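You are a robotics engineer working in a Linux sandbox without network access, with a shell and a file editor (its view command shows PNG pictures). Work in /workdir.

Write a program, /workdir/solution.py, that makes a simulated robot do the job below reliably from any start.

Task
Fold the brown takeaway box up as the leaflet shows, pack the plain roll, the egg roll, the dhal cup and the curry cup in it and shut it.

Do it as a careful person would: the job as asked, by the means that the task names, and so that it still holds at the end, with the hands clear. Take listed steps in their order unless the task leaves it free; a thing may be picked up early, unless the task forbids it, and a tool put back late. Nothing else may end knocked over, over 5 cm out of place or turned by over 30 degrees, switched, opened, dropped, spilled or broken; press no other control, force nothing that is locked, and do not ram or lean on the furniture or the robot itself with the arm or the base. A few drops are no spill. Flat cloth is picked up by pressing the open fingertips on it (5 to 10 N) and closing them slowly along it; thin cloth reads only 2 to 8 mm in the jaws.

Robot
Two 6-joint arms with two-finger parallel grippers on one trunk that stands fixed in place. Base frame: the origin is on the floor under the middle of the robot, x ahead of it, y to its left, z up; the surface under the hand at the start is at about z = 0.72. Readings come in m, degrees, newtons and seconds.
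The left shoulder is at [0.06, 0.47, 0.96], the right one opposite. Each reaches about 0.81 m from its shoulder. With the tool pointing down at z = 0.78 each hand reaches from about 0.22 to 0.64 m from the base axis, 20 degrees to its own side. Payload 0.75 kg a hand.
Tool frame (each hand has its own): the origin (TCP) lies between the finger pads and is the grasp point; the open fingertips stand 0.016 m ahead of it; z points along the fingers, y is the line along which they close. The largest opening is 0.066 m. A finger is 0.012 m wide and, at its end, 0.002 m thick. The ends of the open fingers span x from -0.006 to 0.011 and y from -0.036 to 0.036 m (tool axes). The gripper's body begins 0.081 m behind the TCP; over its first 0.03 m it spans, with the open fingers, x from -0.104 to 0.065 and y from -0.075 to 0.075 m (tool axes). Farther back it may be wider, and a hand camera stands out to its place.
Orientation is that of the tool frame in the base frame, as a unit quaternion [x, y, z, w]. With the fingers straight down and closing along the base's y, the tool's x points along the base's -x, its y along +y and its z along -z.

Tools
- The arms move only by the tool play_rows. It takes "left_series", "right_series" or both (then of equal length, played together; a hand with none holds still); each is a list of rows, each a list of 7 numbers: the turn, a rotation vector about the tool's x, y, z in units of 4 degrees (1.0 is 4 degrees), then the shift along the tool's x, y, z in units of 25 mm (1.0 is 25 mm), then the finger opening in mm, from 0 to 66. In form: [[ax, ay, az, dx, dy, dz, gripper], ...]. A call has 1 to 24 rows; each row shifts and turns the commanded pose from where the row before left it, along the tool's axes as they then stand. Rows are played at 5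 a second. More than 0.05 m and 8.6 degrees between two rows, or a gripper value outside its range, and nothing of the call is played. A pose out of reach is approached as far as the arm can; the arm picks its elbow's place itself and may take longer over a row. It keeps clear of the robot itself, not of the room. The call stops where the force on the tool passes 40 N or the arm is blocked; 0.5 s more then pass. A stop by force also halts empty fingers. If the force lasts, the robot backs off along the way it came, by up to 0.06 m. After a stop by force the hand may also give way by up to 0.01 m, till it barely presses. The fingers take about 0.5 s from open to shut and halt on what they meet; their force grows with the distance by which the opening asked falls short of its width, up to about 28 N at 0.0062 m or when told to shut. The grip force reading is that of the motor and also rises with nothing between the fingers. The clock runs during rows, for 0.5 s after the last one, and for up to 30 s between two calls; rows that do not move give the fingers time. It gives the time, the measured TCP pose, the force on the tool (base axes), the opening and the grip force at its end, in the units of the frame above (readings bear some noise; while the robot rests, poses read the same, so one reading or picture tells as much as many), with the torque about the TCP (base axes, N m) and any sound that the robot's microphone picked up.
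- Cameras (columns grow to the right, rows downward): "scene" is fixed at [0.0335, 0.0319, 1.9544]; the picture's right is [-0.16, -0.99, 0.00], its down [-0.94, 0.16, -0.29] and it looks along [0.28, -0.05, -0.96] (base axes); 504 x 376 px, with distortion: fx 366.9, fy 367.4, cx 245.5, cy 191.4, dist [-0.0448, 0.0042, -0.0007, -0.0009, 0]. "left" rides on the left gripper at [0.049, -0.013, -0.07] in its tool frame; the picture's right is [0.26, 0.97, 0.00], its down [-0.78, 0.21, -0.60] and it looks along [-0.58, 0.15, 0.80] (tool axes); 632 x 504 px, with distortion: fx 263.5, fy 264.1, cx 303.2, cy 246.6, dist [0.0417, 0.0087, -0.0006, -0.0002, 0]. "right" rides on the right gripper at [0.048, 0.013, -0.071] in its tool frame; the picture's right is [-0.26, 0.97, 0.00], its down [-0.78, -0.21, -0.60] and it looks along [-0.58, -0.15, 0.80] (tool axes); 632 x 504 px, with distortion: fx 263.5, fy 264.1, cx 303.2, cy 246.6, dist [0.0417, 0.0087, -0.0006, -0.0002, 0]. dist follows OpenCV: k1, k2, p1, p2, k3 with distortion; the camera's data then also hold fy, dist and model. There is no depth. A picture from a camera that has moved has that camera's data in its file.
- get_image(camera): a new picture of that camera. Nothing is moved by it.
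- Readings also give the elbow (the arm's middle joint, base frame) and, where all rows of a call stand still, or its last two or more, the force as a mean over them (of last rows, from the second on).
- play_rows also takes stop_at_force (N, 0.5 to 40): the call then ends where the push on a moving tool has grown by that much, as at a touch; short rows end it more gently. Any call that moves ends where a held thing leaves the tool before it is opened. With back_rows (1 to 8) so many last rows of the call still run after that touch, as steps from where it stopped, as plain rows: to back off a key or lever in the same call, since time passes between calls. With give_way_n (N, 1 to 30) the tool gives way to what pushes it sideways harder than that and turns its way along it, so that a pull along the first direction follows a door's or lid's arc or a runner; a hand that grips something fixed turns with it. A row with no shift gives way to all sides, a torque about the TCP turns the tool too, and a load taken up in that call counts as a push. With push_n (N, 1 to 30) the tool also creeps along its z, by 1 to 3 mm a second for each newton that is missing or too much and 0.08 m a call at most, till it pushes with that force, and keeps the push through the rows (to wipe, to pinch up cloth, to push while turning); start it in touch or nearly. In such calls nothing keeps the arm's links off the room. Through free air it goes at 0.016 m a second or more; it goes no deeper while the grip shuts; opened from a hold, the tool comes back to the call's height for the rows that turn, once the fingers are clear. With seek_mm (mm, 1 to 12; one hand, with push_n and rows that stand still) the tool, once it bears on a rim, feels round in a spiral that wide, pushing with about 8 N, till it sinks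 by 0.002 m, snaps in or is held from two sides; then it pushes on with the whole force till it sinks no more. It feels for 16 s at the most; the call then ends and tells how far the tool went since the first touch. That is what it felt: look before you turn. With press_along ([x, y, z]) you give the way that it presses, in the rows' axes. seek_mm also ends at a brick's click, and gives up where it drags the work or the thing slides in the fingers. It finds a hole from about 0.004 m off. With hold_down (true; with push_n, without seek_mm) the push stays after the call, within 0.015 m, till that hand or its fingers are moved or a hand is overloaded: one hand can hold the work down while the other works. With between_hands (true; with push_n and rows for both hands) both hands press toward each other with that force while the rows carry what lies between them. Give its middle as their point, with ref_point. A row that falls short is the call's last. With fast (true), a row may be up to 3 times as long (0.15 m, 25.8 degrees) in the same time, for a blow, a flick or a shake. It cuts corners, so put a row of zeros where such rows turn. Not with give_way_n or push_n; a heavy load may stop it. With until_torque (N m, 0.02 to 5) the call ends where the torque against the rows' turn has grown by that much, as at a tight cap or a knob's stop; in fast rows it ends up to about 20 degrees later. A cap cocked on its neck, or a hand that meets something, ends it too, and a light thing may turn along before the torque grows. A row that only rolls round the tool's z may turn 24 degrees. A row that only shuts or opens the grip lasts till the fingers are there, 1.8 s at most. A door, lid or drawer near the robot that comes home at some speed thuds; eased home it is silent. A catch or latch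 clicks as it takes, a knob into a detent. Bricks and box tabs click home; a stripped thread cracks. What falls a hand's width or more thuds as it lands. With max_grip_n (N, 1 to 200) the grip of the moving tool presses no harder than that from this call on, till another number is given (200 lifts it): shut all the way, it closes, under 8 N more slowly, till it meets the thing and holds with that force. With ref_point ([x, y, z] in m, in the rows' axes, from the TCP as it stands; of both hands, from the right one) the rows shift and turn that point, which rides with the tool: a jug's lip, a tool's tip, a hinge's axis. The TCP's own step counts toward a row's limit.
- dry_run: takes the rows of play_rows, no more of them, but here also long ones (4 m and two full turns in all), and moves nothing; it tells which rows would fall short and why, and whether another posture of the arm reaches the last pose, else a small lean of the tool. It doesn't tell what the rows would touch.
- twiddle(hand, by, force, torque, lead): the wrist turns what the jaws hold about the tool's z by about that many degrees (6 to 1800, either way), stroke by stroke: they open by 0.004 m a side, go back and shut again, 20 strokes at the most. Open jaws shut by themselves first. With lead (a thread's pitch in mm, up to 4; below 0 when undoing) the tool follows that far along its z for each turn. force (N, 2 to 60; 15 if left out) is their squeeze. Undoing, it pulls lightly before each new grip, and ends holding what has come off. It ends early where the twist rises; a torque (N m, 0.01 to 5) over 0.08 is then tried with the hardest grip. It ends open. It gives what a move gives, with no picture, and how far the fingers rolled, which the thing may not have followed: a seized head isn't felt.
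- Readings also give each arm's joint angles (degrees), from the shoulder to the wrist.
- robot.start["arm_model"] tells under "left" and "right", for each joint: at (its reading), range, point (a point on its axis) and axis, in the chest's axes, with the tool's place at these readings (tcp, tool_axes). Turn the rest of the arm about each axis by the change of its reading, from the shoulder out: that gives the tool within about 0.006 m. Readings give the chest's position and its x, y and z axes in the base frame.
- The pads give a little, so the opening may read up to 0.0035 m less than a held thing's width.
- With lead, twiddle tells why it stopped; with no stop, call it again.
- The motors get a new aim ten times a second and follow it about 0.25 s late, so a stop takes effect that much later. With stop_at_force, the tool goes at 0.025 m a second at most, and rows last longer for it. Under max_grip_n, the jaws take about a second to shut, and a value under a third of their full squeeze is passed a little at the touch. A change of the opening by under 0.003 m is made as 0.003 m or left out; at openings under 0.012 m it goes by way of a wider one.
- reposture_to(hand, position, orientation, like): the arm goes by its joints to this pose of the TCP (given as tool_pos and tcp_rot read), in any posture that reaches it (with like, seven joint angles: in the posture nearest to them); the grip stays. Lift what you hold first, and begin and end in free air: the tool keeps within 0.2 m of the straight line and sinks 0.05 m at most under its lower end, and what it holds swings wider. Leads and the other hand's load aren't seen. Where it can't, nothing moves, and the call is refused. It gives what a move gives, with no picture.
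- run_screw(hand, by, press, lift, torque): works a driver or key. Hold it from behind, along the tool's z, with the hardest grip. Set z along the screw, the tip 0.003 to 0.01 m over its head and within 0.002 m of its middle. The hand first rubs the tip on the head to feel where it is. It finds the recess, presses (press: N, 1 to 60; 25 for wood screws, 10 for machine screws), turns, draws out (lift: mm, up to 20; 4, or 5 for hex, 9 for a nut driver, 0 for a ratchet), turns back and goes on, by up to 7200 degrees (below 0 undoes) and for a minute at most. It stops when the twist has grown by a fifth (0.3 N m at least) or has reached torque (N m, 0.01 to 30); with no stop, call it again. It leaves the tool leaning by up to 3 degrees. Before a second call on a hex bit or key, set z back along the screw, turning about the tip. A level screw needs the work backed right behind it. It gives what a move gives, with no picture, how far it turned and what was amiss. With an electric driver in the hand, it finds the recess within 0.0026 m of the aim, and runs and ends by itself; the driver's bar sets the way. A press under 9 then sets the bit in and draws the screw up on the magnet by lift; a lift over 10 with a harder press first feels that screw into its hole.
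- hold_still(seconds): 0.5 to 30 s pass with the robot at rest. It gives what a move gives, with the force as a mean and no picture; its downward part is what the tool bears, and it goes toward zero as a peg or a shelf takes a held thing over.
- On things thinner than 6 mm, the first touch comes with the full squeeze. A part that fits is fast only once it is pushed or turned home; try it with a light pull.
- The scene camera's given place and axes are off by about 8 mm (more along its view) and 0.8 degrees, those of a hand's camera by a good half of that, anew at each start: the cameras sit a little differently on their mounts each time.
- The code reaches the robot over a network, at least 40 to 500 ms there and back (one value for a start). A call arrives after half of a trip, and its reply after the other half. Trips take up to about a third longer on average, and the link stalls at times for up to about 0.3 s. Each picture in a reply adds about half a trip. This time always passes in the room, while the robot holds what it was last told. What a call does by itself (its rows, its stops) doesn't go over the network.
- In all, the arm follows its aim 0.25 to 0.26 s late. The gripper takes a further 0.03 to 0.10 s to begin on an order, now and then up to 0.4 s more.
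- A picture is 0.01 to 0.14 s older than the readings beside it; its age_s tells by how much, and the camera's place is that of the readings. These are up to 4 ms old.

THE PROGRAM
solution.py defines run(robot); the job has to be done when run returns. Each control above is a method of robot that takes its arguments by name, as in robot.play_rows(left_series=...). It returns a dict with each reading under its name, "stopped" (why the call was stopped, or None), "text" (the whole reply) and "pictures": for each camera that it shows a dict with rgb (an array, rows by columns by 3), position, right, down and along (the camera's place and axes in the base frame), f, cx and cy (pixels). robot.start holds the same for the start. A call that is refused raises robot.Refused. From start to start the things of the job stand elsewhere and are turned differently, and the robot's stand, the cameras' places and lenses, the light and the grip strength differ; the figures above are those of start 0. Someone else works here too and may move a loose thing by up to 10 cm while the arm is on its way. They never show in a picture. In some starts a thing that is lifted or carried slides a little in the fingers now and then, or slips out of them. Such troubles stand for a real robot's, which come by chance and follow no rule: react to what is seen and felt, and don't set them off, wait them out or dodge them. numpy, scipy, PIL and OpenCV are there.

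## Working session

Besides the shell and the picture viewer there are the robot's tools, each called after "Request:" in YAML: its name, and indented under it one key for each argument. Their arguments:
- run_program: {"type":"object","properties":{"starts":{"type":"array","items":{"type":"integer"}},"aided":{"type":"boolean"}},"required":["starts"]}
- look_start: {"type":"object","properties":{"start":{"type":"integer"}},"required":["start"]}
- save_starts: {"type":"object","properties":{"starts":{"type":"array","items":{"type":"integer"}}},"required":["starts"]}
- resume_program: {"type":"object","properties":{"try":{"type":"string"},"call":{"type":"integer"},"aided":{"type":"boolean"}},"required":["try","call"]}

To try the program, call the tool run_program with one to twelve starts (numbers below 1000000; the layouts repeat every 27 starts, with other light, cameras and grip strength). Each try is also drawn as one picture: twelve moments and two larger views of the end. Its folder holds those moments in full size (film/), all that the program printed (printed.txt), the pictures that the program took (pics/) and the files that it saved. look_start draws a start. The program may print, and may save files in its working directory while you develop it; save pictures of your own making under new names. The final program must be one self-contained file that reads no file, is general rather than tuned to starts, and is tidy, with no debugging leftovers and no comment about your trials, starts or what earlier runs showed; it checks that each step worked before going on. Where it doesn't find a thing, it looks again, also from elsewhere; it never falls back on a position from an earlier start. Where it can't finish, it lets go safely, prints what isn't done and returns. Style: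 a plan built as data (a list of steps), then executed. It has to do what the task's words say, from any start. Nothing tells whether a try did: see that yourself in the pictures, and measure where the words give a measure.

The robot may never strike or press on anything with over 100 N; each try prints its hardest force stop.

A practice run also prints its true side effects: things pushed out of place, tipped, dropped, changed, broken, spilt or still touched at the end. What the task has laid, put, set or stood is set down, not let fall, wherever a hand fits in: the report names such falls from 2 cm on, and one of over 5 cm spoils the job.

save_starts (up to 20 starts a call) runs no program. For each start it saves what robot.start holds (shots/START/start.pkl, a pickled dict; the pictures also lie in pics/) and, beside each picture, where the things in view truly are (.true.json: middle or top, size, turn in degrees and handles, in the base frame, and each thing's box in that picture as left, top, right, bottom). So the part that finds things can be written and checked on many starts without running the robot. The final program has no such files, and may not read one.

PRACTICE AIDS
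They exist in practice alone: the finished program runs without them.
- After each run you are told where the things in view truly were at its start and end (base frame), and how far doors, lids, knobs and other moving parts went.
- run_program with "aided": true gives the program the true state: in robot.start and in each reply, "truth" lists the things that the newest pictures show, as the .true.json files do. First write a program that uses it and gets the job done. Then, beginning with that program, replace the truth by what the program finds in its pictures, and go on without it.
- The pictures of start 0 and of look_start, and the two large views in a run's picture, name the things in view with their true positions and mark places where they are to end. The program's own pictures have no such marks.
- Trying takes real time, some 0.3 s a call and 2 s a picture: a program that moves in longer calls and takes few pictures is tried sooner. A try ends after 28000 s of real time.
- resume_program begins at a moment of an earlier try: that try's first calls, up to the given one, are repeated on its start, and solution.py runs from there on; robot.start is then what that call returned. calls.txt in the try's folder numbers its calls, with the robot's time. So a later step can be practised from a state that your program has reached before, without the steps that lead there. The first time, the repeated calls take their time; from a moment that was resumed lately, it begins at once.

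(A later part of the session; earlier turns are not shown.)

Request:
run_program:
  starts: [0,10,18,2,17,13,22,7]
  aided: true

```text
start 0: the program ran to its end; ended at 1350 s after 511 calls; force stops 0; side effects: none; picture: runs/077_start0/film.png
truly, at the start (base frame, m): brown takeaway box middle [0.371, 0.312, 0.721], turned 9.0 degrees; plain roll middle [0.619, 0.075, 0.733], turned 6.0 degrees; brown takeaway box inside top [0.371, 0.314, 0.723], turned 9.0 degrees; egg roll middle [0.47, -0.033, 0.733], turned -77.0 degrees; dhal cup middle [0.456, 0.054, 0.734], turned -112.0 degrees; curry cup middle [0.315, 0.034, 0.734], turned -126.0 degrees; brown takeaway box back wall middle [0.354, 0.419, 0.721], turned to -0.0 degrees (shut 90.0, open 0.0); brown takeaway box right back ear middle [0.476, 0.438, 0.721], turned to 0.0 degrees (shut 90.0, open 0.0); brown takeaway box right side middle [0.493, 0.332, 0.721], turned to 0.0 degrees (shut 90.0, open 0.0); brown takeaway box left back ear middle [0.233, 0.399, 0.721], turned to 0.0 degrees (shut 90.0, open 0.0); brown takeaway box left side middle [0.25, 0.293, 0.721], turned to -0.0 degrees (shut 90.0, open 0.0); brown takeaway box lid middle [0.338, 0.521, 0.721], turned to -0.0 degrees (shut 90.0, open 0.0); brown takeaway box front wall middle [0.388, 0.205, 0.721], turned to -0.0 degrees (shut 90.0, open 0.0); brown takeaway box right lid wing middle [0.448, 0.542, 0.721], turned to 0.0 degrees (shut 90.0, open 0.0); brown takeaway box wall top middle [0.393, 0.176, 0.721], turned to -0.0 degrees (shut 90.0, open 0.0); brown takeaway box right front ear middle [0.51, 0.226, 0.721], turned to -0.0 degrees (shut 90.0, open 0.0)
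truly, at the end (base frame, m): brown takeaway box middle [0.42, 0.293, 0.721], turned 1.0 degrees; plain roll middle [0.574, -0.013, 0.733], turned 4.0 degrees; brown takeaway box inside top [0.42, 0.295, 0.723], turned 1.0 degrees; egg roll middle [0.47, -0.033, 0.733], turned -77.0 degrees; dhal cup middle [0.456, 0.054, 0.734], turned -112.0 degrees; curry cup middle [0.315, 0.034, 0.734], turned -126.0 degrees; brown takeaway box lid flap middle [0.414, 0.544, 0.862], turned to 53.4 degrees (shut 90.0, open 0.0); brown takeaway box left lid wing middle [0.326, 0.47, 0.814], turned to 96.8 degrees (shut 90.0, open 0.0); brown takeaway box lid middle [0.415, 0.481, 0.796], turned to -0.4 degrees (shut 90.0, open 0.0); brown takeaway box right lid wing middle [0.506, 0.474, 0.815], turned to 93.3 degrees (shut 90.0, open 0.0); yellow day tag middle [0.202, 0.743, 0.748], turned -90.0 degrees; blue tub lid middle [0.393, 0.767, 0.736], turned 0.0 degrees; brown takeaway box left back ear middle [0.35, 0.372, 0.749], turned to 85.7 degrees (shut 90.0, open 0.0); brown takeaway box back wall middle [0.417, 0.396, 0.737], turned to 35.2 degrees (shut 90.0, open 0.0); brown takeaway box right back ear middle [0.485, 0.374, 0.749], turned to 88.0 degrees (shut 90.0, open 0.0); peg holder middle [0.202, 0.785, 0.729], turned -90.0 degrees
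truly, parts that move: brown takeaway box back wall turns from 90 (shut) to 0 (open) degrees: -0 at the start, -2 to 83 on the way, 35.2 at the end; brown takeaway box right back ear turns from 90 (shut) to 0 (open) degrees: 0 at the start, -12.3 to 149.5 on the way, 88 at the end; brown takeaway box right side turns from 90 (shut) to 0 (open) degrees: 0 at the start, 0 to 140.6 on the way, 89 at the end; brown takeaway box left back ear turns from 90 (shut) to 0 (open) degrees: 0 at the start, -12.5 to 145.4 on the way, 85.7 at the end; brown takeaway box left side turns from 90 (shut) to 0 (open) degrees: -0 at the start, -0 to 140.7 on the way, 89 at the end; brown takeaway box lid turns from 90 (shut) to 0 (open) degrees: -0 at the start, -0.8 to 0.2 on the way, -0.4 at the end; brown takeaway box front wall turns from 90 (shut) to 0 (open) degrees: -0 at the start, -0 to 90.6 on the way, 89.5 at the end; brown takeaway box right lid wing turns from 90 (shut) to 0 (open) degrees: 0 at the start, 0 to 159.3 on the way, 93.3 at the end

start 10: the program ran to its end; ended at 1553 s after 643 calls; force stops 0; side effects: none; picture: runs/077_start10/film.png
truly, at the start (base frame, m): brown takeaway box middle [0.478, 0.179, 0.721], turned -1.0 degrees; plain roll middle [0.592, -0.109, 0.733], turned -108.0 degrees; brown takeaway box inside top [0.478, 0.181, 0.723], turned -1.0 degrees; egg roll middle [0.435, -0.123, 0.733], turned -167.0 degrees; dhal cup middle [0.343, -0.017, 0.734], turned 160.0 degrees; curry cup middle [0.347, -0.115, 0.734], turned 23.0 degrees; brown takeaway box left side middle [0.355, 0.182, 0.721], turned to 0.0 degrees (shut 90.0, open 0.0); brown takeaway box left front ear middle [0.353, 0.074, 0.721], turned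 to -0.0 degrees (shut 90.0, open 0.0); brown takeaway box inner wall middle [0.475, 0.012, 0.721], turned to -0.0 degrees (shut 90.0, open 0.0); folded orange t-shirt middle [0.519, -0.372, 0.749], turned -89.0 degrees; brown takeaway box wall top middle [0.475, 0.041, 0.721], turned to -0.0 degrees (shut 90.0, open 0.0); folded orange t-shirt middle [0.526, -0.369, 0.729], turned -91.0 degrees; brown takeaway box left back ear middle [0.357, 0.289, 0.721], turned to 0.0 degrees (shut 90.0, open 0.0); brown takeaway box front wall middle [0.476, 0.071, 0.721], turned to -0.0 degrees (shut 90.0, open 0.0); brown takeaway box back wall middle [0.48, 0.288, 0.721], turned to -0.0 degrees (shut 90.0, open 0.0); brown takeaway box left lid wing middle [0.37, 0.396, 0.721], turned to 0.0 degrees (shut 90.0, open 0.0)
truly, at the end (base frame, m): brown takeaway box middle [0.423, 0.21, 0.721], turned -2.0 degrees; plain roll middle [0.476, 0.212, 0.736], turned -1.0 degrees; brown takeaway box inside top [0.423, 0.211, 0.723], turned -2.0 degrees; egg roll middle [0.372, 0.217, 0.736], turned 179.0 degrees; dhal cup middle [0.42, 0.184, 0.737], turned 37.0 degrees; curry cup middle [0.347, -0.115, 0.734], turned 23.0 degrees; brown takeaway box right lid wing middle [0.517, 0.374, 0.824], turned to 96.4 degrees (shut 90.0, open 0.0); brown takeaway box lid flap middle [0.429, 0.44, 0.882], turned to 54.0 degrees (shut 90.0, open 0.0); brown takeaway box lid middle [0.428, 0.389, 0.807], turned to 7.8 degrees (shut 90.0, open 0.0); brown takeaway box wall top middle [0.421, 0.131, 0.775], turned to 79.9 degrees (shut 90.0, open 0.0); brown takeaway box right back ear middle [0.493, 0.289, 0.749], turned to 84.1 degrees (shut 90.0, open 0.0); brown takeaway box right side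 middle [0.52, 0.207, 0.748], turned to 88.6 degrees (shut 90.0, open 0.0); brown takeaway box left lid wing middle [0.337, 0.379, 0.824], turned to 95.5 degrees (shut 90.0, open 0.0); brown takeaway box back wall middle [0.426, 0.313, 0.737], turned to 36.6 degrees (shut 90.0, open 0.0); brown takeaway box inner wall middle [0.421, 0.135, 0.75], turned to 99.2 degrees (shut 90.0, open 0.0); brown takeaway box left back ear middle [0.357, 0.292, 0.749], turned to 85.5 degrees (shut 90.0, open 0.0)
truly, parts that move: brown takeaway box left side turns from 90 (shut) to 0 (open) degrees: 0 at the start, 0 to 139.8 on the way, 88.6 at the end; brown takeaway box left front ear turns from 90 (shut) to 0 (open) degrees: -0 at the start, -10.8 to 145.5 on the way, 89.8 at the end; brown takeaway box inner wall turns from 90 (shut) to 0 (open) degrees: -0 at the start, -0 to 104.9 on the way, 99.2 at the end; brown takeaway box wall top turns from 90 (shut) to 0 (open) degrees: -0 at the start, -0 to 97.4 on the way, 79.9 at the end; brown takeaway box left back ear turns from 90 (shut) to 0 (open) degrees: 0 at the start, -10.7 to 145 on the way, 85.5 at the end; brown takeaway box front wall turns from 90 (shut) to 0 (open) degrees: -0 at the start, -0 to 90.6 on the way, 89.6 at the end; brown takeaway box back wall turns from 90 (shut) to 0 (open) degrees: -0 at the start, -2 to 87.9 on the way, 36.6 at the end; brown takeaway box left lid wing turns from 90 (shut) to 0 (open) degrees: 0 at the start, 0 to 162.4 on the way, 95.5 at the end

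start 18: the program ran to its end; ended at 814 s after 344 calls; force stops 2, the hardest at 40 N; side effects: order box inner is still touched; picture: runs/077_start18/film.png
truly, at the start (base frame, m): brown takeaway box middle [0.466, 0.272, 0.721], turned 16.0 degrees; plain roll middle [0.497, 0.009, 0.733], turned -98.0 degrees; brown takeaway box inside top [0.466, 0.273, 0.723], turned 16.0 degrees; egg roll middle [0.552, -0.072, 0.733], turned -79.0 degrees; dhal cup middle [0.319, -0.092, 0.734], turned 85.0 degrees; curry cup middle [0.349, 0.039, 0.734], turned -31.0 degrees; brown takeaway box left side middle [0.348, 0.238, 0.721], turned to 0.0 degrees (shut 90.0, open 0.0); brown takeaway box left back ear middle [0.319, 0.342, 0.721], turned to 0.0 degrees (shut 90.0, open 0.0); brown takeaway box back wall middle [0.437, 0.376, 0.721], turned to -0.0 degrees (shut 90.0, open 0.0); brown takeaway box left front ear middle [0.377, 0.135, 0.721], turned to -0.0 degrees (shut 90.0, open 0.0); brown takeaway box front wall middle [0.496, 0.167, 0.721], turned to -0.0 degrees (shut 90.0, open 0.0); brown takeaway box left lid wing middle [0.3, 0.447, 0.721], turned to 0.0 degrees (shut 90.0, open 0.0); brown takeaway box lid middle [0.409, 0.475, 0.721], turned to 0.0 degrees (shut 90.0, open 0.0); brown takeaway box wall top middle [0.504, 0.139, 0.721], turned to -0.0 degrees (shut 90.0, open 0.0); brown takeaway box right side middle [0.585, 0.305, 0.721], turned to 0.0 degrees (shut 90.0, open 0.0); brown takeaway box right back ear middle [0.555, 0.409, 0.721], turned to 0.0 degrees (shut 90.0, open 0.0)
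truly, at the end (base frame, m): brown takeaway box middle [0.411, 0.228, 0.721], turned 4.0 degrees; plain roll middle [0.497, 0.009, 0.733], turned -98.0 degrees; brown takeaway box inside top [0.411, 0.23, 0.723], turned 4.0 degrees; egg roll middle [0.552, -0.072, 0.733], turned -79.0 degrees; dhal cup middle [0.319, -0.092, 0.734], turned 85.0 degrees; curry cup middle [0.354, 0.049, 0.734], turned -32.0 degrees; brown takeaway box wall top middle [0.417, 0.151, 0.774], turned to 98.3 degrees (shut 90.0, open 0.0); brown takeaway box front wall middle [0.417, 0.147, 0.748], turned to 90.6 degrees (shut 90.0, open 0.0); brown takeaway box inner wall middle [0.415, 0.178, 0.763], turned to 13.6 degrees (shut 90.0, open 0.0); brown takeaway box right side middle [0.507, 0.235, 0.748], turned to 91.5 degrees (shut 90.0, open 0.0); brown takeaway box left side middle [0.315, 0.222, 0.748], turned to 90.4 degrees (shut 90.0, open 0.0); brown takeaway box right back ear middle [0.472, 0.31, 0.747], turned to 90.5 degrees (shut 90.0, open 0.0); brown takeaway box left back ear middle [0.339, 0.303, 0.748], turned to 87.9 degrees (shut 90.0, open 0.0); brown takeaway box back wall middle [0.404, 0.336, 0.721], turned to -0.0 degrees (shut 90.0, open 0.0); brown takeaway box lid middle [0.397, 0.439, 0.721], turned to -0.0 degrees (shut 90.0, open 0.0); leaflet middle [0.759, 0.213, 0.841], turned -83.0 degrees
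truly, parts that move: brown takeaway box left side turns from 90 (shut) to 0 (open) degrees: 0 at the start, 0 to 138.5 on the way, 90.4 at the end; brown takeaway box left back ear turns from 90 (shut) to 0 (open) degrees: 0 at the start, -8 to 148.4 on the way, 87.9 at the end; brown takeaway box back wall turns from 90 (shut) to 0 (open) degrees: -0 at the start, -1.9 to 0.5 on the way, -0 at the end; brown takeaway box left front ear turns from 90 (shut) to 0 (open) degrees: -0 at the start, -8 to 149.4 on the way, 92.4 at the end; brown takeaway box front wall turns from 90 (shut) to 0 (open) degrees: -0 at the start, -0 to 90.7 on the way, 90.6 at the end; brown takeaway box left lid wing turns from 90 (shut) to 0 (open) degrees: 0 at the start, 0 to 0.1 on the way, 0.1 at the end; brown takeaway box lid turns from 90 (shut) to 0 (open) degrees: 0 at the start, -0.8 to 0.1 on the way, -0 at the end; brown takeaway box wall top turns from 90 (shut) to 0 (open) degrees: -0 at the start, -0 to 98.3 on the way, 98.3 at the end

start 2: the program ran to its end; ended at 649 s after 253 calls; force stops 2, the hardest at 40 N; side effects: order box front is still touched; order box left front ear is still touched; picture: runs/077_start2/film.png
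truly, at the start (base frame, m): brown takeaway box middle [0.425, 0.295, 0.721], turned -15.0 degrees; plain roll middle [0.527, 0.008, 0.733], turned -86.0 degrees; brown takeaway box inside top [0.425, 0.296, 0.723], turned -15.0 degrees; egg roll middle [0.525, -0.091, 0.733], turned -77.0 degrees; dhal cup middle [0.389, -0.042, 0.734], turned -53.0 degrees; curry cup middle [0.303, -0.014, 0.734], turned 124.0 degrees; brown takeaway box front wall middle [0.397, 0.19, 0.721], turned to -0.0 degrees (shut 90.0, open 0.0); brown takeaway box left front ear middle [0.278, 0.222, 0.721], turned to -0.0 degrees (shut 90.0, open 0.0); brown takeaway box wall top middle [0.389, 0.161, 0.721], turned to -0.0 degrees (shut 90.0, open 0.0); brown takeaway box left side middle [0.306, 0.326, 0.721], turned to 0.0 degrees (shut 90.0, open 0.0); brown takeaway box inner wall middle [0.382, 0.133, 0.721], turned to -0.0 degrees (shut 90.0, open 0.0); brown takeaway box right front ear middle [0.516, 0.159, 0.721], turned to -0.0 degrees (shut 90.0, open 0.0); folded orange t-shirt middle [0.469, -0.322, 0.749], turned -89.0 degrees; brown takeaway box back wall middle [0.453, 0.399, 0.721], turned to -0.0 degrees (shut 90.0, open 0.0); brown takeaway box right side middle [0.544, 0.263, 0.721], turned to 0.0 degrees (shut 90.0, open 0.0); brown takeaway box left back ear middle [0.334, 0.43, 0.721], turned to 0.0 degrees (shut 90.0, open 0.0)
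truly, at the end (base frame, m): brown takeaway box middle [0.55, 0.326, 0.722], turned -29.0 degrees; plain roll middle [0.527, 0.008, 0.733], turned -86.0 degrees; brown takeaway box inside top [0.551, 0.327, 0.723], turned -29.0 degrees; egg roll middle [0.525, -0.091, 0.733], turned -77.0 degrees; dhal cup middle [0.389, -0.042, 0.734], turned -53.0 degrees; curry cup middle [0.303, -0.014, 0.734], turned 124.0 degrees; brown takeaway box left front ear middle [0.422, 0.276, 0.748], turned to 19.7 degrees (shut 90.0, open 0.0); brown takeaway box front wall middle [0.498, 0.231, 0.721], turned to -0.0 degrees (shut 90.0, open 0.0); brown takeaway box wall top middle [0.483, 0.205, 0.722], turned to 0.5 degrees (shut 90.0, open 0.0); brown takeaway box left side middle [0.465, 0.373, 0.748], turned to 87.0 degrees (shut 90.0, open 0.0); brown takeaway box inner wall middle [0.469, 0.179, 0.722], turned to 0.4 degrees (shut 90.0, open 0.0); brown takeaway box right front ear middle [0.588, 0.21, 0.76], turned to 81.1 degrees (shut 90.0, open 0.0); brown takeaway box left back ear middle [0.518, 0.467, 0.748], turned to -0.1 degrees (shut 90.0, open 0.0); brown takeaway box right side middle [0.649, 0.271, 0.743], turned to 53.6 degrees (shut 90.0, open 0.0); brown takeaway box back wall middle [0.603, 0.42, 0.721], turned to -0.0 degrees (shut 90.0, open 0.0); brown takeaway box right back ear middle [0.701, 0.365, 0.743], turned to 1.1 degrees (shut 90.0, open 0.0)
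truly, parts that move: brown takeaway box front wall turns from 90 (shut) to 0 (open) degrees: -0 at the start, -0.1 to 1.7 on the way, -0 at the end; brown takeaway box left front ear turns from 90 (shut) to 0 (open) degrees: -0 at the start, -8.1 to 19.7 on the way, 19.7 at the end; brown takeaway box wall top turns from 90 (shut) to 0 (open) degrees: -0 at the start, -0 to 0.5 on the way, 0.5 at the end; brown takeaway box left side turns from 90 (shut) to 0 (open) degrees: 0 at the start, 0 to 138.4 on the way, 87 at the end; brown takeaway box inner wall turns from 90 (shut) to 0 (open) degrees: -0 at the start, -0 to 0.4 on the way, 0.4 at the end; brown takeaway box right front ear turns from 90 (shut) to 0 (open) degrees: -0 at the start, -0.9 to 136.7 on the way, 81.1 at the end; brown takeaway box back wall turns from 90 (shut) to 0 (open) degrees: -0 at the start, -1.5 to 0.1 on the way, -0 at the end; brown takeaway box right side turns from 90 (shut) to 0 (open) degrees: 0 at the start, 0 to 122.1 on the way, 53.6 at the end

start 17: the program ran to its end; ended at 844 s after 376 calls; force stops 0; side effects: none; picture: runs/077_start17/film.png
truly, at the start (base frame, m): brown takeaway box middle [0.417, 0.207, 0.721], turned -3.0 degrees; plain roll middle [0.489, -0.044, 0.733], turned -88.0 degrees; brown takeaway box inside top [0.417, 0.209, 0.723], turned -3.0 degrees; egg roll middle [0.553, -0.154, 0.733], turned -91.0 degrees; dhal cup middle [0.33, -0.102, 0.734], turned 67.0 degrees; curry cup middle [0.422, -0.109, 0.734], turned -92.0 degrees; brown takeaway box front wall middle [0.413, 0.099, 0.721], turned to -0.0 degrees (shut 90.0, open 0.0); brown takeaway box wall top middle [0.411, 0.069, 0.721], turned to -0.0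 degrees (shut 90.0, open 0.0); brown takeaway box left side middle [0.294, 0.213, 0.721], turned to -0.0 degrees (shut 90.0, open 0.0); brown takeaway box left front ear middle [0.29, 0.105, 0.721], turned to -0.0 degrees (shut 90.0, open 0.0); brown takeaway box inner wall middle [0.41, 0.04, 0.721], turned to -0.0 degrees (shut 90.0, open 0.0); brown takeaway box back wall middle [0.422, 0.316, 0.721], turned to -0.0 degrees (shut 90.0, open 0.0); brown takeaway box right side middle [0.54, 0.202, 0.721], turned to 0.0 degrees (shut 90.0, open 0.0); brown takeaway box right front ear middle [0.536, 0.095, 0.721], turned to -0.0 degrees (shut 90.0, open 0.0); brown takeaway box left back ear middle [0.299, 0.32, 0.721], turned to 0.0 degrees (shut 90.0, open 0.0); brown takeaway box right back ear middle [0.545, 0.31, 0.721], turned to 0.0 degrees (shut 90.0, open 0.0)
truly, at the end (base frame, m): brown takeaway box middle [0.444, 0.227, 0.722], turned 20.0 degrees; plain roll middle [0.489, -0.044, 0.733], turned -88.0 degrees; brown takeaway box inside top [0.444, 0.228, 0.723], turned 20.0 degrees; egg roll middle [0.553, -0.154, 0.733], turned -91.0 degrees; dhal cup middle [0.33, -0.102, 0.734], turned 67.0 degrees; curry cup middle [0.422, -0.109, 0.734], turned -92.0 degrees; brown takeaway box inner wall middle [0.489, 0.103, 0.786], turned to 34.0 degrees (shut 90.0, open 0.0); brown takeaway box wall top middle [0.487, 0.109, 0.758], turned to 7.8 degrees (shut 90.0, open 0.0); brown takeaway box front wall middle [0.479, 0.131, 0.738], turned to 39.2 degrees (shut 90.0, open 0.0); brown takeaway box right front ear middle [0.539, 0.176, 0.753], turned to 85.7 degrees (shut 90.0, open 0.0); brown takeaway box left front ear middle [0.405, 0.129, 0.751],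 turned to 89.3 degrees (shut 90.0, open 0.0); brown takeaway box left side middle [0.351, 0.193, 0.748], turned to 84.4 degrees (shut 90.0, open 0.0); brown takeaway box right side middle [0.539, 0.261, 0.748], turned to 80.2 degrees (shut 90.0, open 0.0); brown takeaway box left back ear middle [0.351, 0.278, 0.751], turned to 87.6 degrees (shut 90.0, open 0.0); brown takeaway box right back ear middle [0.484, 0.33, 0.753], turned to 78.9 degrees (shut 90.0, open 0.0); brown takeaway box back wall middle [0.407, 0.329, 0.722], turned to -0.1 degrees (shut 90.0, open 0.0)
truly, parts that move: brown takeaway box front wall turns from 90 (shut) to 0 (open) degrees: -0 at the start, -0 to 90.5 on the way, 39.2 at the end; brown takeaway box wall top turns from 90 (shut) to 0 (open) degrees: -0 at the start, -0 to 25.5 on the way, 7.8 at the end; brown takeaway box left side turns from 90 (shut) to 0 (open) degrees: -0 at the start, -0 to 144.4 on the way, 84.4 at the end; brown takeaway box left front ear turns from 90 (shut) to 0 (open) degrees: -0 at the start, -23 to 151.1 on the way, 89.3 at the end; brown takeaway box inner wall turns from 90 (shut) to 0 (open) degrees: -0 at the start, -0 to 78.3 on the way, 34 at the end; brown takeaway box back wall turns from 90 (shut) to 0 (open) degrees: -0 at the start, -1.9 to 0.2 on the way, -0.1 at the end; brown takeaway box right side turns from 90 (shut) to 0 (open) degrees: 0 at the start, 0 to 139.2 on the way, 80.2 at the end; brown takeaway box right front ear turns from 90 (shut) to 0 (open) degrees: -0 at the start, -9.5 to 144.8 on the way, 85.7 at the end

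start 13: the program ran to its end; ended at 1176 s after 487 calls; force stops 2, the hardest at 41 N; side effects: order box front is still touched; order box inner is still touched; picture: runs/077_start13/film.png
truly, at the start (base frame, m): brown takeaway box middle [0.49, 0.261, 0.721], turned -5.0 degrees; plain roll middle [0.568, 0.015, 0.733], turned -95.0 degrees; brown takeaway box inside top [0.49, 0.262, 0.723], turned -5.0 degrees; egg roll middle [0.619, -0.104, 0.733], turned -90.0 degrees; dhal cup middle [0.407, 0.043, 0.734], turned 21.0 degrees; curry cup middle [0.463, -0.063, 0.734], turned 141.0 degrees; brown takeaway box inner wall middle [0.475, 0.094, 0.721], turned to -0.0 degrees (shut 90.0, open 0.0); brown takeaway box left side middle [0.367, 0.272, 0.721], turned to 0.0 degrees (shut 90.0, open 0.0); brown takeaway box wall top middle [0.477, 0.123, 0.721], turned to -0.0 degrees (shut 90.0, open 0.0); brown takeaway box left front ear middle [0.358, 0.164, 0.721], turned to -0.0 degrees (shut 90.0, open 0.0); brown takeaway box left back ear middle [0.377, 0.379, 0.721], turned to 0.0 degrees (shut 90.0, open 0.0); folded orange t-shirt middle [0.569, -0.322, 0.749], turned -89.0 degrees; brown takeaway box front wall middle [0.48, 0.153, 0.721], turned to -0.0 degrees (shut 90.0, open 0.0); folded orange t-shirt middle [0.576, -0.319, 0.729], turned -91.0 degrees; brown takeaway box back wall middle [0.499, 0.369, 0.721], turned to -0.0 degrees (shut 90.0, open 0.0); brown takeaway box right front ear middle [0.603, 0.143, 0.721], turned to -0.0 degrees (shut 90.0, open 0.0)
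truly, at the end (base frame, m): brown takeaway box middle [0.49, 0.398, 0.84], turned -1.0 degrees; plain roll middle [0.568, 0.015, 0.733], turned -95.0 degrees; egg roll middle [0.619, -0.104, 0.733], turned -90.0 degrees; dhal cup middle [0.413, 0.027, 0.734], turned 8.0 degrees; curry cup middle [0.463, -0.063, 0.734], turned 141.0 degrees; brown takeaway box inner wall middle [0.49, 0.391, 0.919], turned to 96.3 degrees (shut 90.0, open 0.0); brown takeaway box front wall middle [0.49, 0.387, 0.925], turned to 90.5 degrees (shut 90.0, open 0.0); brown takeaway box wall top middle [0.49, 0.413, 0.933], turned to 84.2 degrees (shut 90.0, open 0.0); brown takeaway box right side middle [0.587, 0.421, 0.851], turned to 88.7 degrees (shut 90.0, open 0.0); brown takeaway box left side middle [0.393, 0.424, 0.851], turned to 89.0 degrees (shut 90.0, open 0.0); brown takeaway box left back ear middle [0.423, 0.458, 0.778], turned to 83.8 degrees (shut 90.0, open 0.0); brown takeaway box right back ear middle [0.562, 0.461, 0.768], turned to 61.2 degrees (shut 90.0, open 0.0); brown takeaway box back wall middle [0.491, 0.447, 0.744], turned to 7.1 degrees (shut 90.0, open 0.0); brown takeaway box lid middle [0.492, 0.538, 0.721], turned to 57.7 degrees (shut 90.0, open 0.0); brown takeaway box left lid wing middle [0.403, 0.542, 0.742], turned to 96.9 degrees (shut 90.0, open 0.0); brown takeaway box lid flap middle [0.493, 0.628, 0.739], turned to 51.3 degrees (shut 90.0, open 0.0)
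truly, parts that move: brown takeaway box inner wall turns from 90 (shut) to 0 (open) degrees: -0 at the start, -0 to 108.4 on the way, 96.3 at the end; brown takeaway box left side turns from 90 (shut) to 0 (open) degrees: 0 at the start, 0 to 139.5 on the way, 89 at the end; brown takeaway box wall top turns from 90 (shut) to 0 (open) degrees: -0 at the start, -0 to 98.4 on the way, 84.2 at the end; brown takeaway box left front ear turns from 90 (shut) to 0 (open) degrees: -0 at the start, -10 to 151.8 on the way, 90 at the end; brown takeaway box left back ear turns from 90 (shut) to 0 (open) degrees: 0 at the start, -10 to 143.7 on the way, 83.8 at the end; brown takeaway box front wall turns from 90 (shut) to 0 (open) degrees: -0 at the start, -1.3 to 90.6 on the way, 90.5 at the end; brown takeaway box back wall turns from 90 (shut) to 0 (open) degrees: -0 at the start, -2 to 7.1 on the way, 7.1 at the end; brown takeaway box right front ear turns from 90 (shut) to 0 (open) degrees: -0 at the start, -8.5 to 144.3 on the way, 90 at the end

start 22: the program ran to its end; ended at 1678 s after 595 calls; force stops 0; side effects: none; picture: runs/077_start22/film.png
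truly, at the start (base frame, m): brown takeaway box middle [0.413, 0.18, 0.721], turned 3.0 degrees; plain roll middle [0.54, -0.065, 0.733], turned -95.0 degrees; brown takeaway box inside top [0.412, 0.182, 0.723], turned 3.0 degrees; egg roll middle [0.553, -0.131, 0.733], turned -87.0 degrees; dhal cup middle [0.377, -0.052, 0.734], turned -148.0 degrees; curry cup middle [0.437, -0.142, 0.734], turned 111.0 degrees; brown takeaway box left side middle [0.29, 0.174, 0.721], turned to -0.0 degrees (shut 90.0, open 0.0); brown takeaway box left front ear middle [0.295, 0.066, 0.721], turned to -0.0 degrees (shut 90.0, open 0.0); brown takeaway box inner wall middle [0.421, 0.013, 0.721], turned to -0.0 degrees (shut 90.0, open 0.0); brown takeaway box front wall middle [0.418, 0.072, 0.721], turned to -0.0 degrees (shut 90.0, open 0.0); brown takeaway box wall top middle [0.42, 0.042, 0.721], turned to -0.0 degrees (shut 90.0, open 0.0); brown takeaway box left back ear middle [0.284, 0.281, 0.721], turned to 0.0 degrees (shut 90.0, open 0.0); brown takeaway box back wall middle [0.407, 0.288, 0.721], turned to -0.0 degrees (shut 90.0, open 0.0); folded orange t-shirt middle [0.519, -0.372, 0.749], turned -89.0 degrees; brown takeaway box right side middle [0.536, 0.186, 0.721], turned to 0.0 degrees (shut 90.0, open 0.0); brown takeaway box right front ear middle [0.541, 0.079, 0.721], turned to -0.0 degrees (shut 90.0, open 0.0)
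truly, at the end (base frame, m): brown takeaway box middle [0.415, 0.196, 0.721], turned -1.0 degrees; plain roll middle [0.465, 0.204, 0.736], turned -1.0 degrees; brown takeaway box inside top [0.415, 0.197, 0.723], turned -1.0 degrees; egg roll middle [0.363, 0.203, 0.736], turned -1.0 degrees; dhal cup middle [0.417, 0.17, 0.737], turned 95.0 degrees; curry cup middle [0.414, 0.225, 0.737], turned -6.0 degrees; brown takeaway box right lid wing middle [0.508, 0.362, 0.823], turned to 95.2 degrees (shut 90.0, open 0.0); brown takeaway box lid flap middle [0.42, 0.427, 0.881], turned to 53.4 degrees (shut 90.0, open 0.0); brown takeaway box lid middle [0.419, 0.375, 0.806], turned to 9.1 degrees (shut 90.0, open 0.0); brown takeaway box right back ear middle [0.485, 0.276, 0.749], turned to 83.9 degrees (shut 90.0, open 0.0); brown takeaway box right side middle [0.512, 0.194, 0.748], turned to 88.6 degrees (shut 90.0, open 0.0); brown takeaway box wall top middle [0.413, 0.117, 0.775], turned to 79.6 degrees (shut 90.0, open 0.0); brown takeaway box left lid wing middle [0.329, 0.365, 0.823], turned to 96.8 degrees (shut 90.0, open 0.0); brown takeaway box back wall middle [0.417, 0.299, 0.737], turned to 35.3 degrees (shut 90.0, open 0.0); brown takeaway box inner wall middle [0.413, 0.121, 0.75], turned to 99.5 degrees (shut 90.0, open 0.0); brown takeaway box front wall middle [0.413, 0.114, 0.748], turned to 89.6 degrees (shut 90.0, open 0.0)
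truly, parts that move: brown takeaway box left side turns from 90 (shut) to 0 (open) degrees: -0 at the start, -0 to 143.1 on the way, 88.7 at the end; brown takeaway box left front ear turns from 90 (shut) to 0 (open) degrees: -0 at the start, -19.2 to 148 on the way, 89.6 at the end; brown takeaway box inner wall turns from 90 (shut) to 0 (open) degrees: -0 at the start, -0 to 108.7 on the way, 99.5 at the end; brown takeaway box front wall turns from 90 (shut) to 0 (open) degrees: -0 at the start, -0 to 90.6 on the way, 89.6 at the end; brown takeaway box wall top turns from 90 (shut) to 0 (open) degrees: -0 at the start, -0 to 98.5 on the way, 79.6 at the end; brown takeaway box left back ear turns from 90 (shut) to 0 (open) degrees: 0 at the start, -19.2 to 145.5 on the way, 85.8 at the end; brown takeaway box back wall turns from 90 (shut) to 0 (open) degrees: -0 at the start, -2 to 84.6 on the way, 35.3 at the end; brown takeaway box right side turns from 90 (shut) to 0 (open) degrees: 0 at the start, 0 to 138 on the way, 88.6 at the end

start 7: the program ran to its end; ended at 1516 s after 648 calls; force stops 0; side effects: none; picture: runs/077_start7/film.png
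truly, at the start (base frame, m): brown takeaway box middle [0.408, 0.204, 0.721], turned 17.0 degrees; plain roll middle [0.56, -0.071, 0.733], turned -88.0 degrees; brown takeaway box inside top [0.408, 0.205, 0.723], turned 17.0 degrees; egg roll middle [0.506, -0.141, 0.733], turned 101.0 degrees; dhal cup middle [0.391, -0.068, 0.734], turned 39.0 degrees; curry cup middle [0.297, -0.098, 0.734], turned -3.0 degrees; brown takeaway box left side middle [0.291, 0.168, 0.721], turned to 0.0 degrees (shut 90.0, open 0.0); brown takeaway box back wall middle [0.377, 0.307, 0.721], turned to -0.0 degrees (shut 90.0, open 0.0); brown takeaway box left back ear middle [0.259, 0.27, 0.721], turned to 0.0 degrees (shut 90.0, open 0.0); brown takeaway box front wall middle [0.44, 0.1, 0.721], turned to -0.0 degrees (shut 90.0, open 0.0); brown takeaway box left front ear middle [0.322, 0.065, 0.721], turned to -0.0 degrees (shut 90.0, open 0.0); brown takeaway box wall top middle [0.449, 0.072, 0.721], turned to -0.0 degrees (shut 90.0, open 0.0); brown takeaway box right side middle [0.526, 0.24, 0.721], turned to 0.0 degrees (shut 90.0, open 0.0); brown takeaway box inner wall middle [0.458, 0.044, 0.721], turned to -0.0 degrees (shut 90.0, open 0.0); brown takeaway box right back ear middle [0.494, 0.343, 0.721], turned to 0.0 degrees (shut 90.0, open 0.0); brown takeaway box lid middle [0.346, 0.406, 0.721], turned to -0.0 degrees (shut 90.0, open 0.0)
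truly, at the end (base frame, m): yellow day tag middle [0.202, 0.643, 0.748], turned -90.0 degrees; blue tub lid middle [0.393, 0.689, 0.736], turned 2.0 degrees; peg holder middle [0.202, 0.685, 0.729], turned -90.0 degrees; folded orange t-shirt middle [0.469, -0.372, 0.749], turned -89.0 degrees; folded orange t-shirt middle [0.476, -0.369, 0.729], turned -91.0 degrees; long divider middle [0.271, 0.91, 0.743], turned -90.0 degrees; brown takeaway box back wall middle [0.415, 0.234, 0.748], turned to 87.8 degrees (shut 90.0, open 0.0); divider rack middle [0.235, 0.91, 0.729], turned -90.0 degrees
truly, parts that move: brown takeaway box left side turns from 90 (shut) to 0 (open) degrees: 0 at the start, 0 to 140.1 on the way, 89.7 at the end; brown takeaway box back wall turns from 90 (shut) to 0 (open) degrees: -0 at the start, -1.9 to 90.5 on the way, 87.8 at the end; brown takeaway box left back ear turns from 90 (shut) to 0 (open) degrees: 0 at the start, -11.4 to 145.9 on the way, 89.7 at the end; brown takeaway box front wall turns from 90 (shut) to 0 (open) degrees: -0 at the start, -0 to 90.6 on the way, 89.5 at the end; brown takeaway box left front ear turns from 90 (shut) to 0 (open) degrees: -0 at the start, -11.4 to 148 on the way, 89.6 at the end; brown takeaway box wall top turns from 90 (shut) to 0 (open) degrees: -0 at the start, -0 to 98.4 on the way, 81.8 at the end; brown takeaway box right side turns from 90 (shut) to 0 (open) degrees: 0 at the start, 0 to 140.1 on the way, 89.7 at the end; brown takeaway box inner wall turns from 90 (shut) to 0 (open) degrees: -0 at the start, -0 to 107 on the way, 97.4 at the end
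```

```bash
cd /workdir && python3 sm.py 77 | cut -c1-260
```

```text
077_start0 0@0 1@30 2@70 3@77 4@77 5@119 6@126 [#137 l BAD] 7@158 [#168 l BAD] [#168 l BAD] 8@190 9@220 10@250 11@257 12@276 13@283 [#299 r BAD] 14@344 15@352 16@392 17@399 18@443 19@469 20@477 21@489 22@495 
   pack the plain roll: no hand reaches the plain roll 22@511 
   !! Trouble: no hand reaches the plain roll 
   end (after #511, 2194s) RS=89 LS=89 RFE=90 LFE=90 RBE=88 LBE=86 FW=90 WT=83 IW=96 BW=35 lid=-0 RLW=93 LLW=97 LF=53
077_start2 0@0 [#21 l BAD] 1@28 2@68 [#75 l BAD] [#75 l BAD] 3@77 4@77 5@117 6@117 [#128 l BAD] [#128 l BAD] [#140 l BAD] [#140 l BAD] [#172 l BAD] [#172 l BAD] [#184 l BAD] [#184 l BAD] [#196 l BAD] [#196 l BAD] 
   fold the right front ear in: the right front ear does not stay in 6@202 [#222 l BAD] [#222 l BAD] 7@235 [#242 stopped in row 10 (left hand): the force on the tool passed its limit] 
   fold the left front ear in: a move was stopped: stopped in row 10 (left hand): the force on the tool passed its limit at 40 N (the readings are from after the stop); the commanded pose is now the meas 7@247 [#253 stopped in row 10 (left hand): the force on 
   !! Stopped: a move was stopped: stopped in row 10 (left hand): the force on the tool passed its limit at 40 N (the readings are from after the stop); the commanded pose is now the measured  
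   end (after #253, 1108s) RS=54 LS=88 RFE=81 LFE=19 RBE=1 LBE=-0 FW=-0 WT=0 IW=0 BW=-0 lid=0 RLW=0 LLW=0 LF=0
077_start7 0@0 [#20 l BAD] [#20 l BAD] 
   look over the table: the box does not show as it should 0@25 1@52 2@93 3@100 4@110 5@153 6@153 7@185 [#195 l BAD] 8@215 9@246 10@277 11@284 12@301 13@308 14@354 15@354 16@403 17@410 18@451 19@477 20@485 21@497 22@503 23@531 24@570 25@584 26@607 27@615 
   The box is folded, packed and shut. 
   end (after #648, 2416s) RS=90 LS=90 RFE=90 LFE=90 RBE=90 LBE=90 FW=90 WT=82 IW=97 BW=88 lid=95 RLW=95 LLW=96 LF=85
077_start10 0@0 1@39 2@80 3@87 4@137 5@137 6@145 7@177 8@207 9@227 10@257 11@264 12@283 13@290 14@338 15@338 16@386 [#393 l BAD] [#393 l BAD] 17@396 18@436 19@462 [#470 l BAD] [#470 l BAD] 20@473 21@484 22@500 23@555 24@593 25@608 
   pack the curry cup: the curry cup is nowhere to be seen 25@628 
   !! Trouble: the curry cup is nowhere to be seen 
   end (after #643, 2415s) RS=89 LS=89 RFE=90 LFE=90 RBE=84 LBE=86 FW=90 WT=80 IW=99 BW=37 lid=8 RLW=96 LLW=96 LF=54
077_start13 0@0 1@30 2@72 3@79 4@122 5@122 6@130 [#141 l BAD] [#141 l BAD] [#143 l BAD] [#143 l BAD] 
   fold the right front ear in: the box does not show as it should 6@147 7@169 [#179 l BAD] [#179 l BAD] 8@201 9@222 10@253 11@260 12@280 13@287 14@342 15@350 16@390 17@390 18@438 19@464 20@472 [#478 stopped in row 23 (left hand): the force on the tool passed 
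   fold the back wall up: a move was stopped: stopped in row 23 (left hand): the force on the tool passed its limit at 40 N (the readings are from after the stop); the commanded pose is now the measured  20@482 [#487 stopped in row 23 (left hand): the force on
   !! Stopped: a move was stopped: stopped in row 23 (left hand): the force on the tool passed its limit at 41 N (the readings are from after the stop); the commanded pose is now the measured  
   end (after #487, 1961s) RS=89 LS=89 RFE=90 LFE=90 RBE=61 LBE=84 FW=90 WT=84 IW=96 BW=7 lid=19 RLW=93 LLW=97 LF=51
077_start17 0@0 [#21 l BAD] 1@28 2@69 3@76 4@76 5@128 6@135 7@167 8@197 9@217 10@247 11@247 12@264 13@271 [#275 r BAD] [#299 l BAD] 
   fold the wall top and the inner wall over: the tabs did not click 13@325 [#357 l BAD] 
   !! Trouble: the tabs did not click 
   end (after #376, 1430s) RS=80 LS=84 RFE=86 LFE=89 RBE=79 LBE=88 FW=39 WT=8 IW=34 BW=-0 lid=0 RLW=0 LLW=0 LF=0
077_start18 0@0 1@27 [#43 stopped in row 14 (left hand): the force on the tool passed its limit] 2@70 3@77 4@118 5@118 6@126 7@158 [#168 l BAD] 8@188 9@219 10@250 11@257 12@274 13@281 [#300 stopped in row 6 (left hand): the force on the tool passed its limit ]
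   fold the wall top and the inner wall over: a move was stopped: stopped in row 6 (left hand): the force on the tool passed its limit at 40 N (the readings are from after the stop); the commanded pose i 13@309 [#337 l BAD] 
   !! Trouble: the inner wall does not go down 
   end (after #344, 1378s) RS=92 LS=90 RFE=95 LFE=92 RBE=90 LBE=88 FW=91 WT=98 IW=14 BW=-0 lid=0 RLW=0 LLW=0 LF=0
077_start22 0@0 [#5 s BAD] [#5 s BAD] 1@28 2@76 3@83 4@83 5@125 6@125 7@157 [#167 l BAD] [#167 l BAD] 8@189 9@209 10@239 11@246 12@257 13@264 14@309 15@309 16@349 17@356 18@397 19@423 20@431 [#434 l BAD] [#434 l BAD] 
   fold the back wall up: the box does not show as it should [#439 s BAD] [#439 s BAD] 20@441 21@452 22@456 23@484 24@514 25@528 
   pack the curry cup: the curry cup is nowhere to be seen [#577 s BAD] [#577 s BAD] 25@579 
   !! Trouble: the curry cup is nowhere to be seen 
   end (after #595, 2457s) RS=89 LS=89 RFE=90 LFE=90 RBE=84 LBE=86 FW=90 WT=80 IW=100 BW=35 lid=9 RLW=95 LLW=97 LF=53
```

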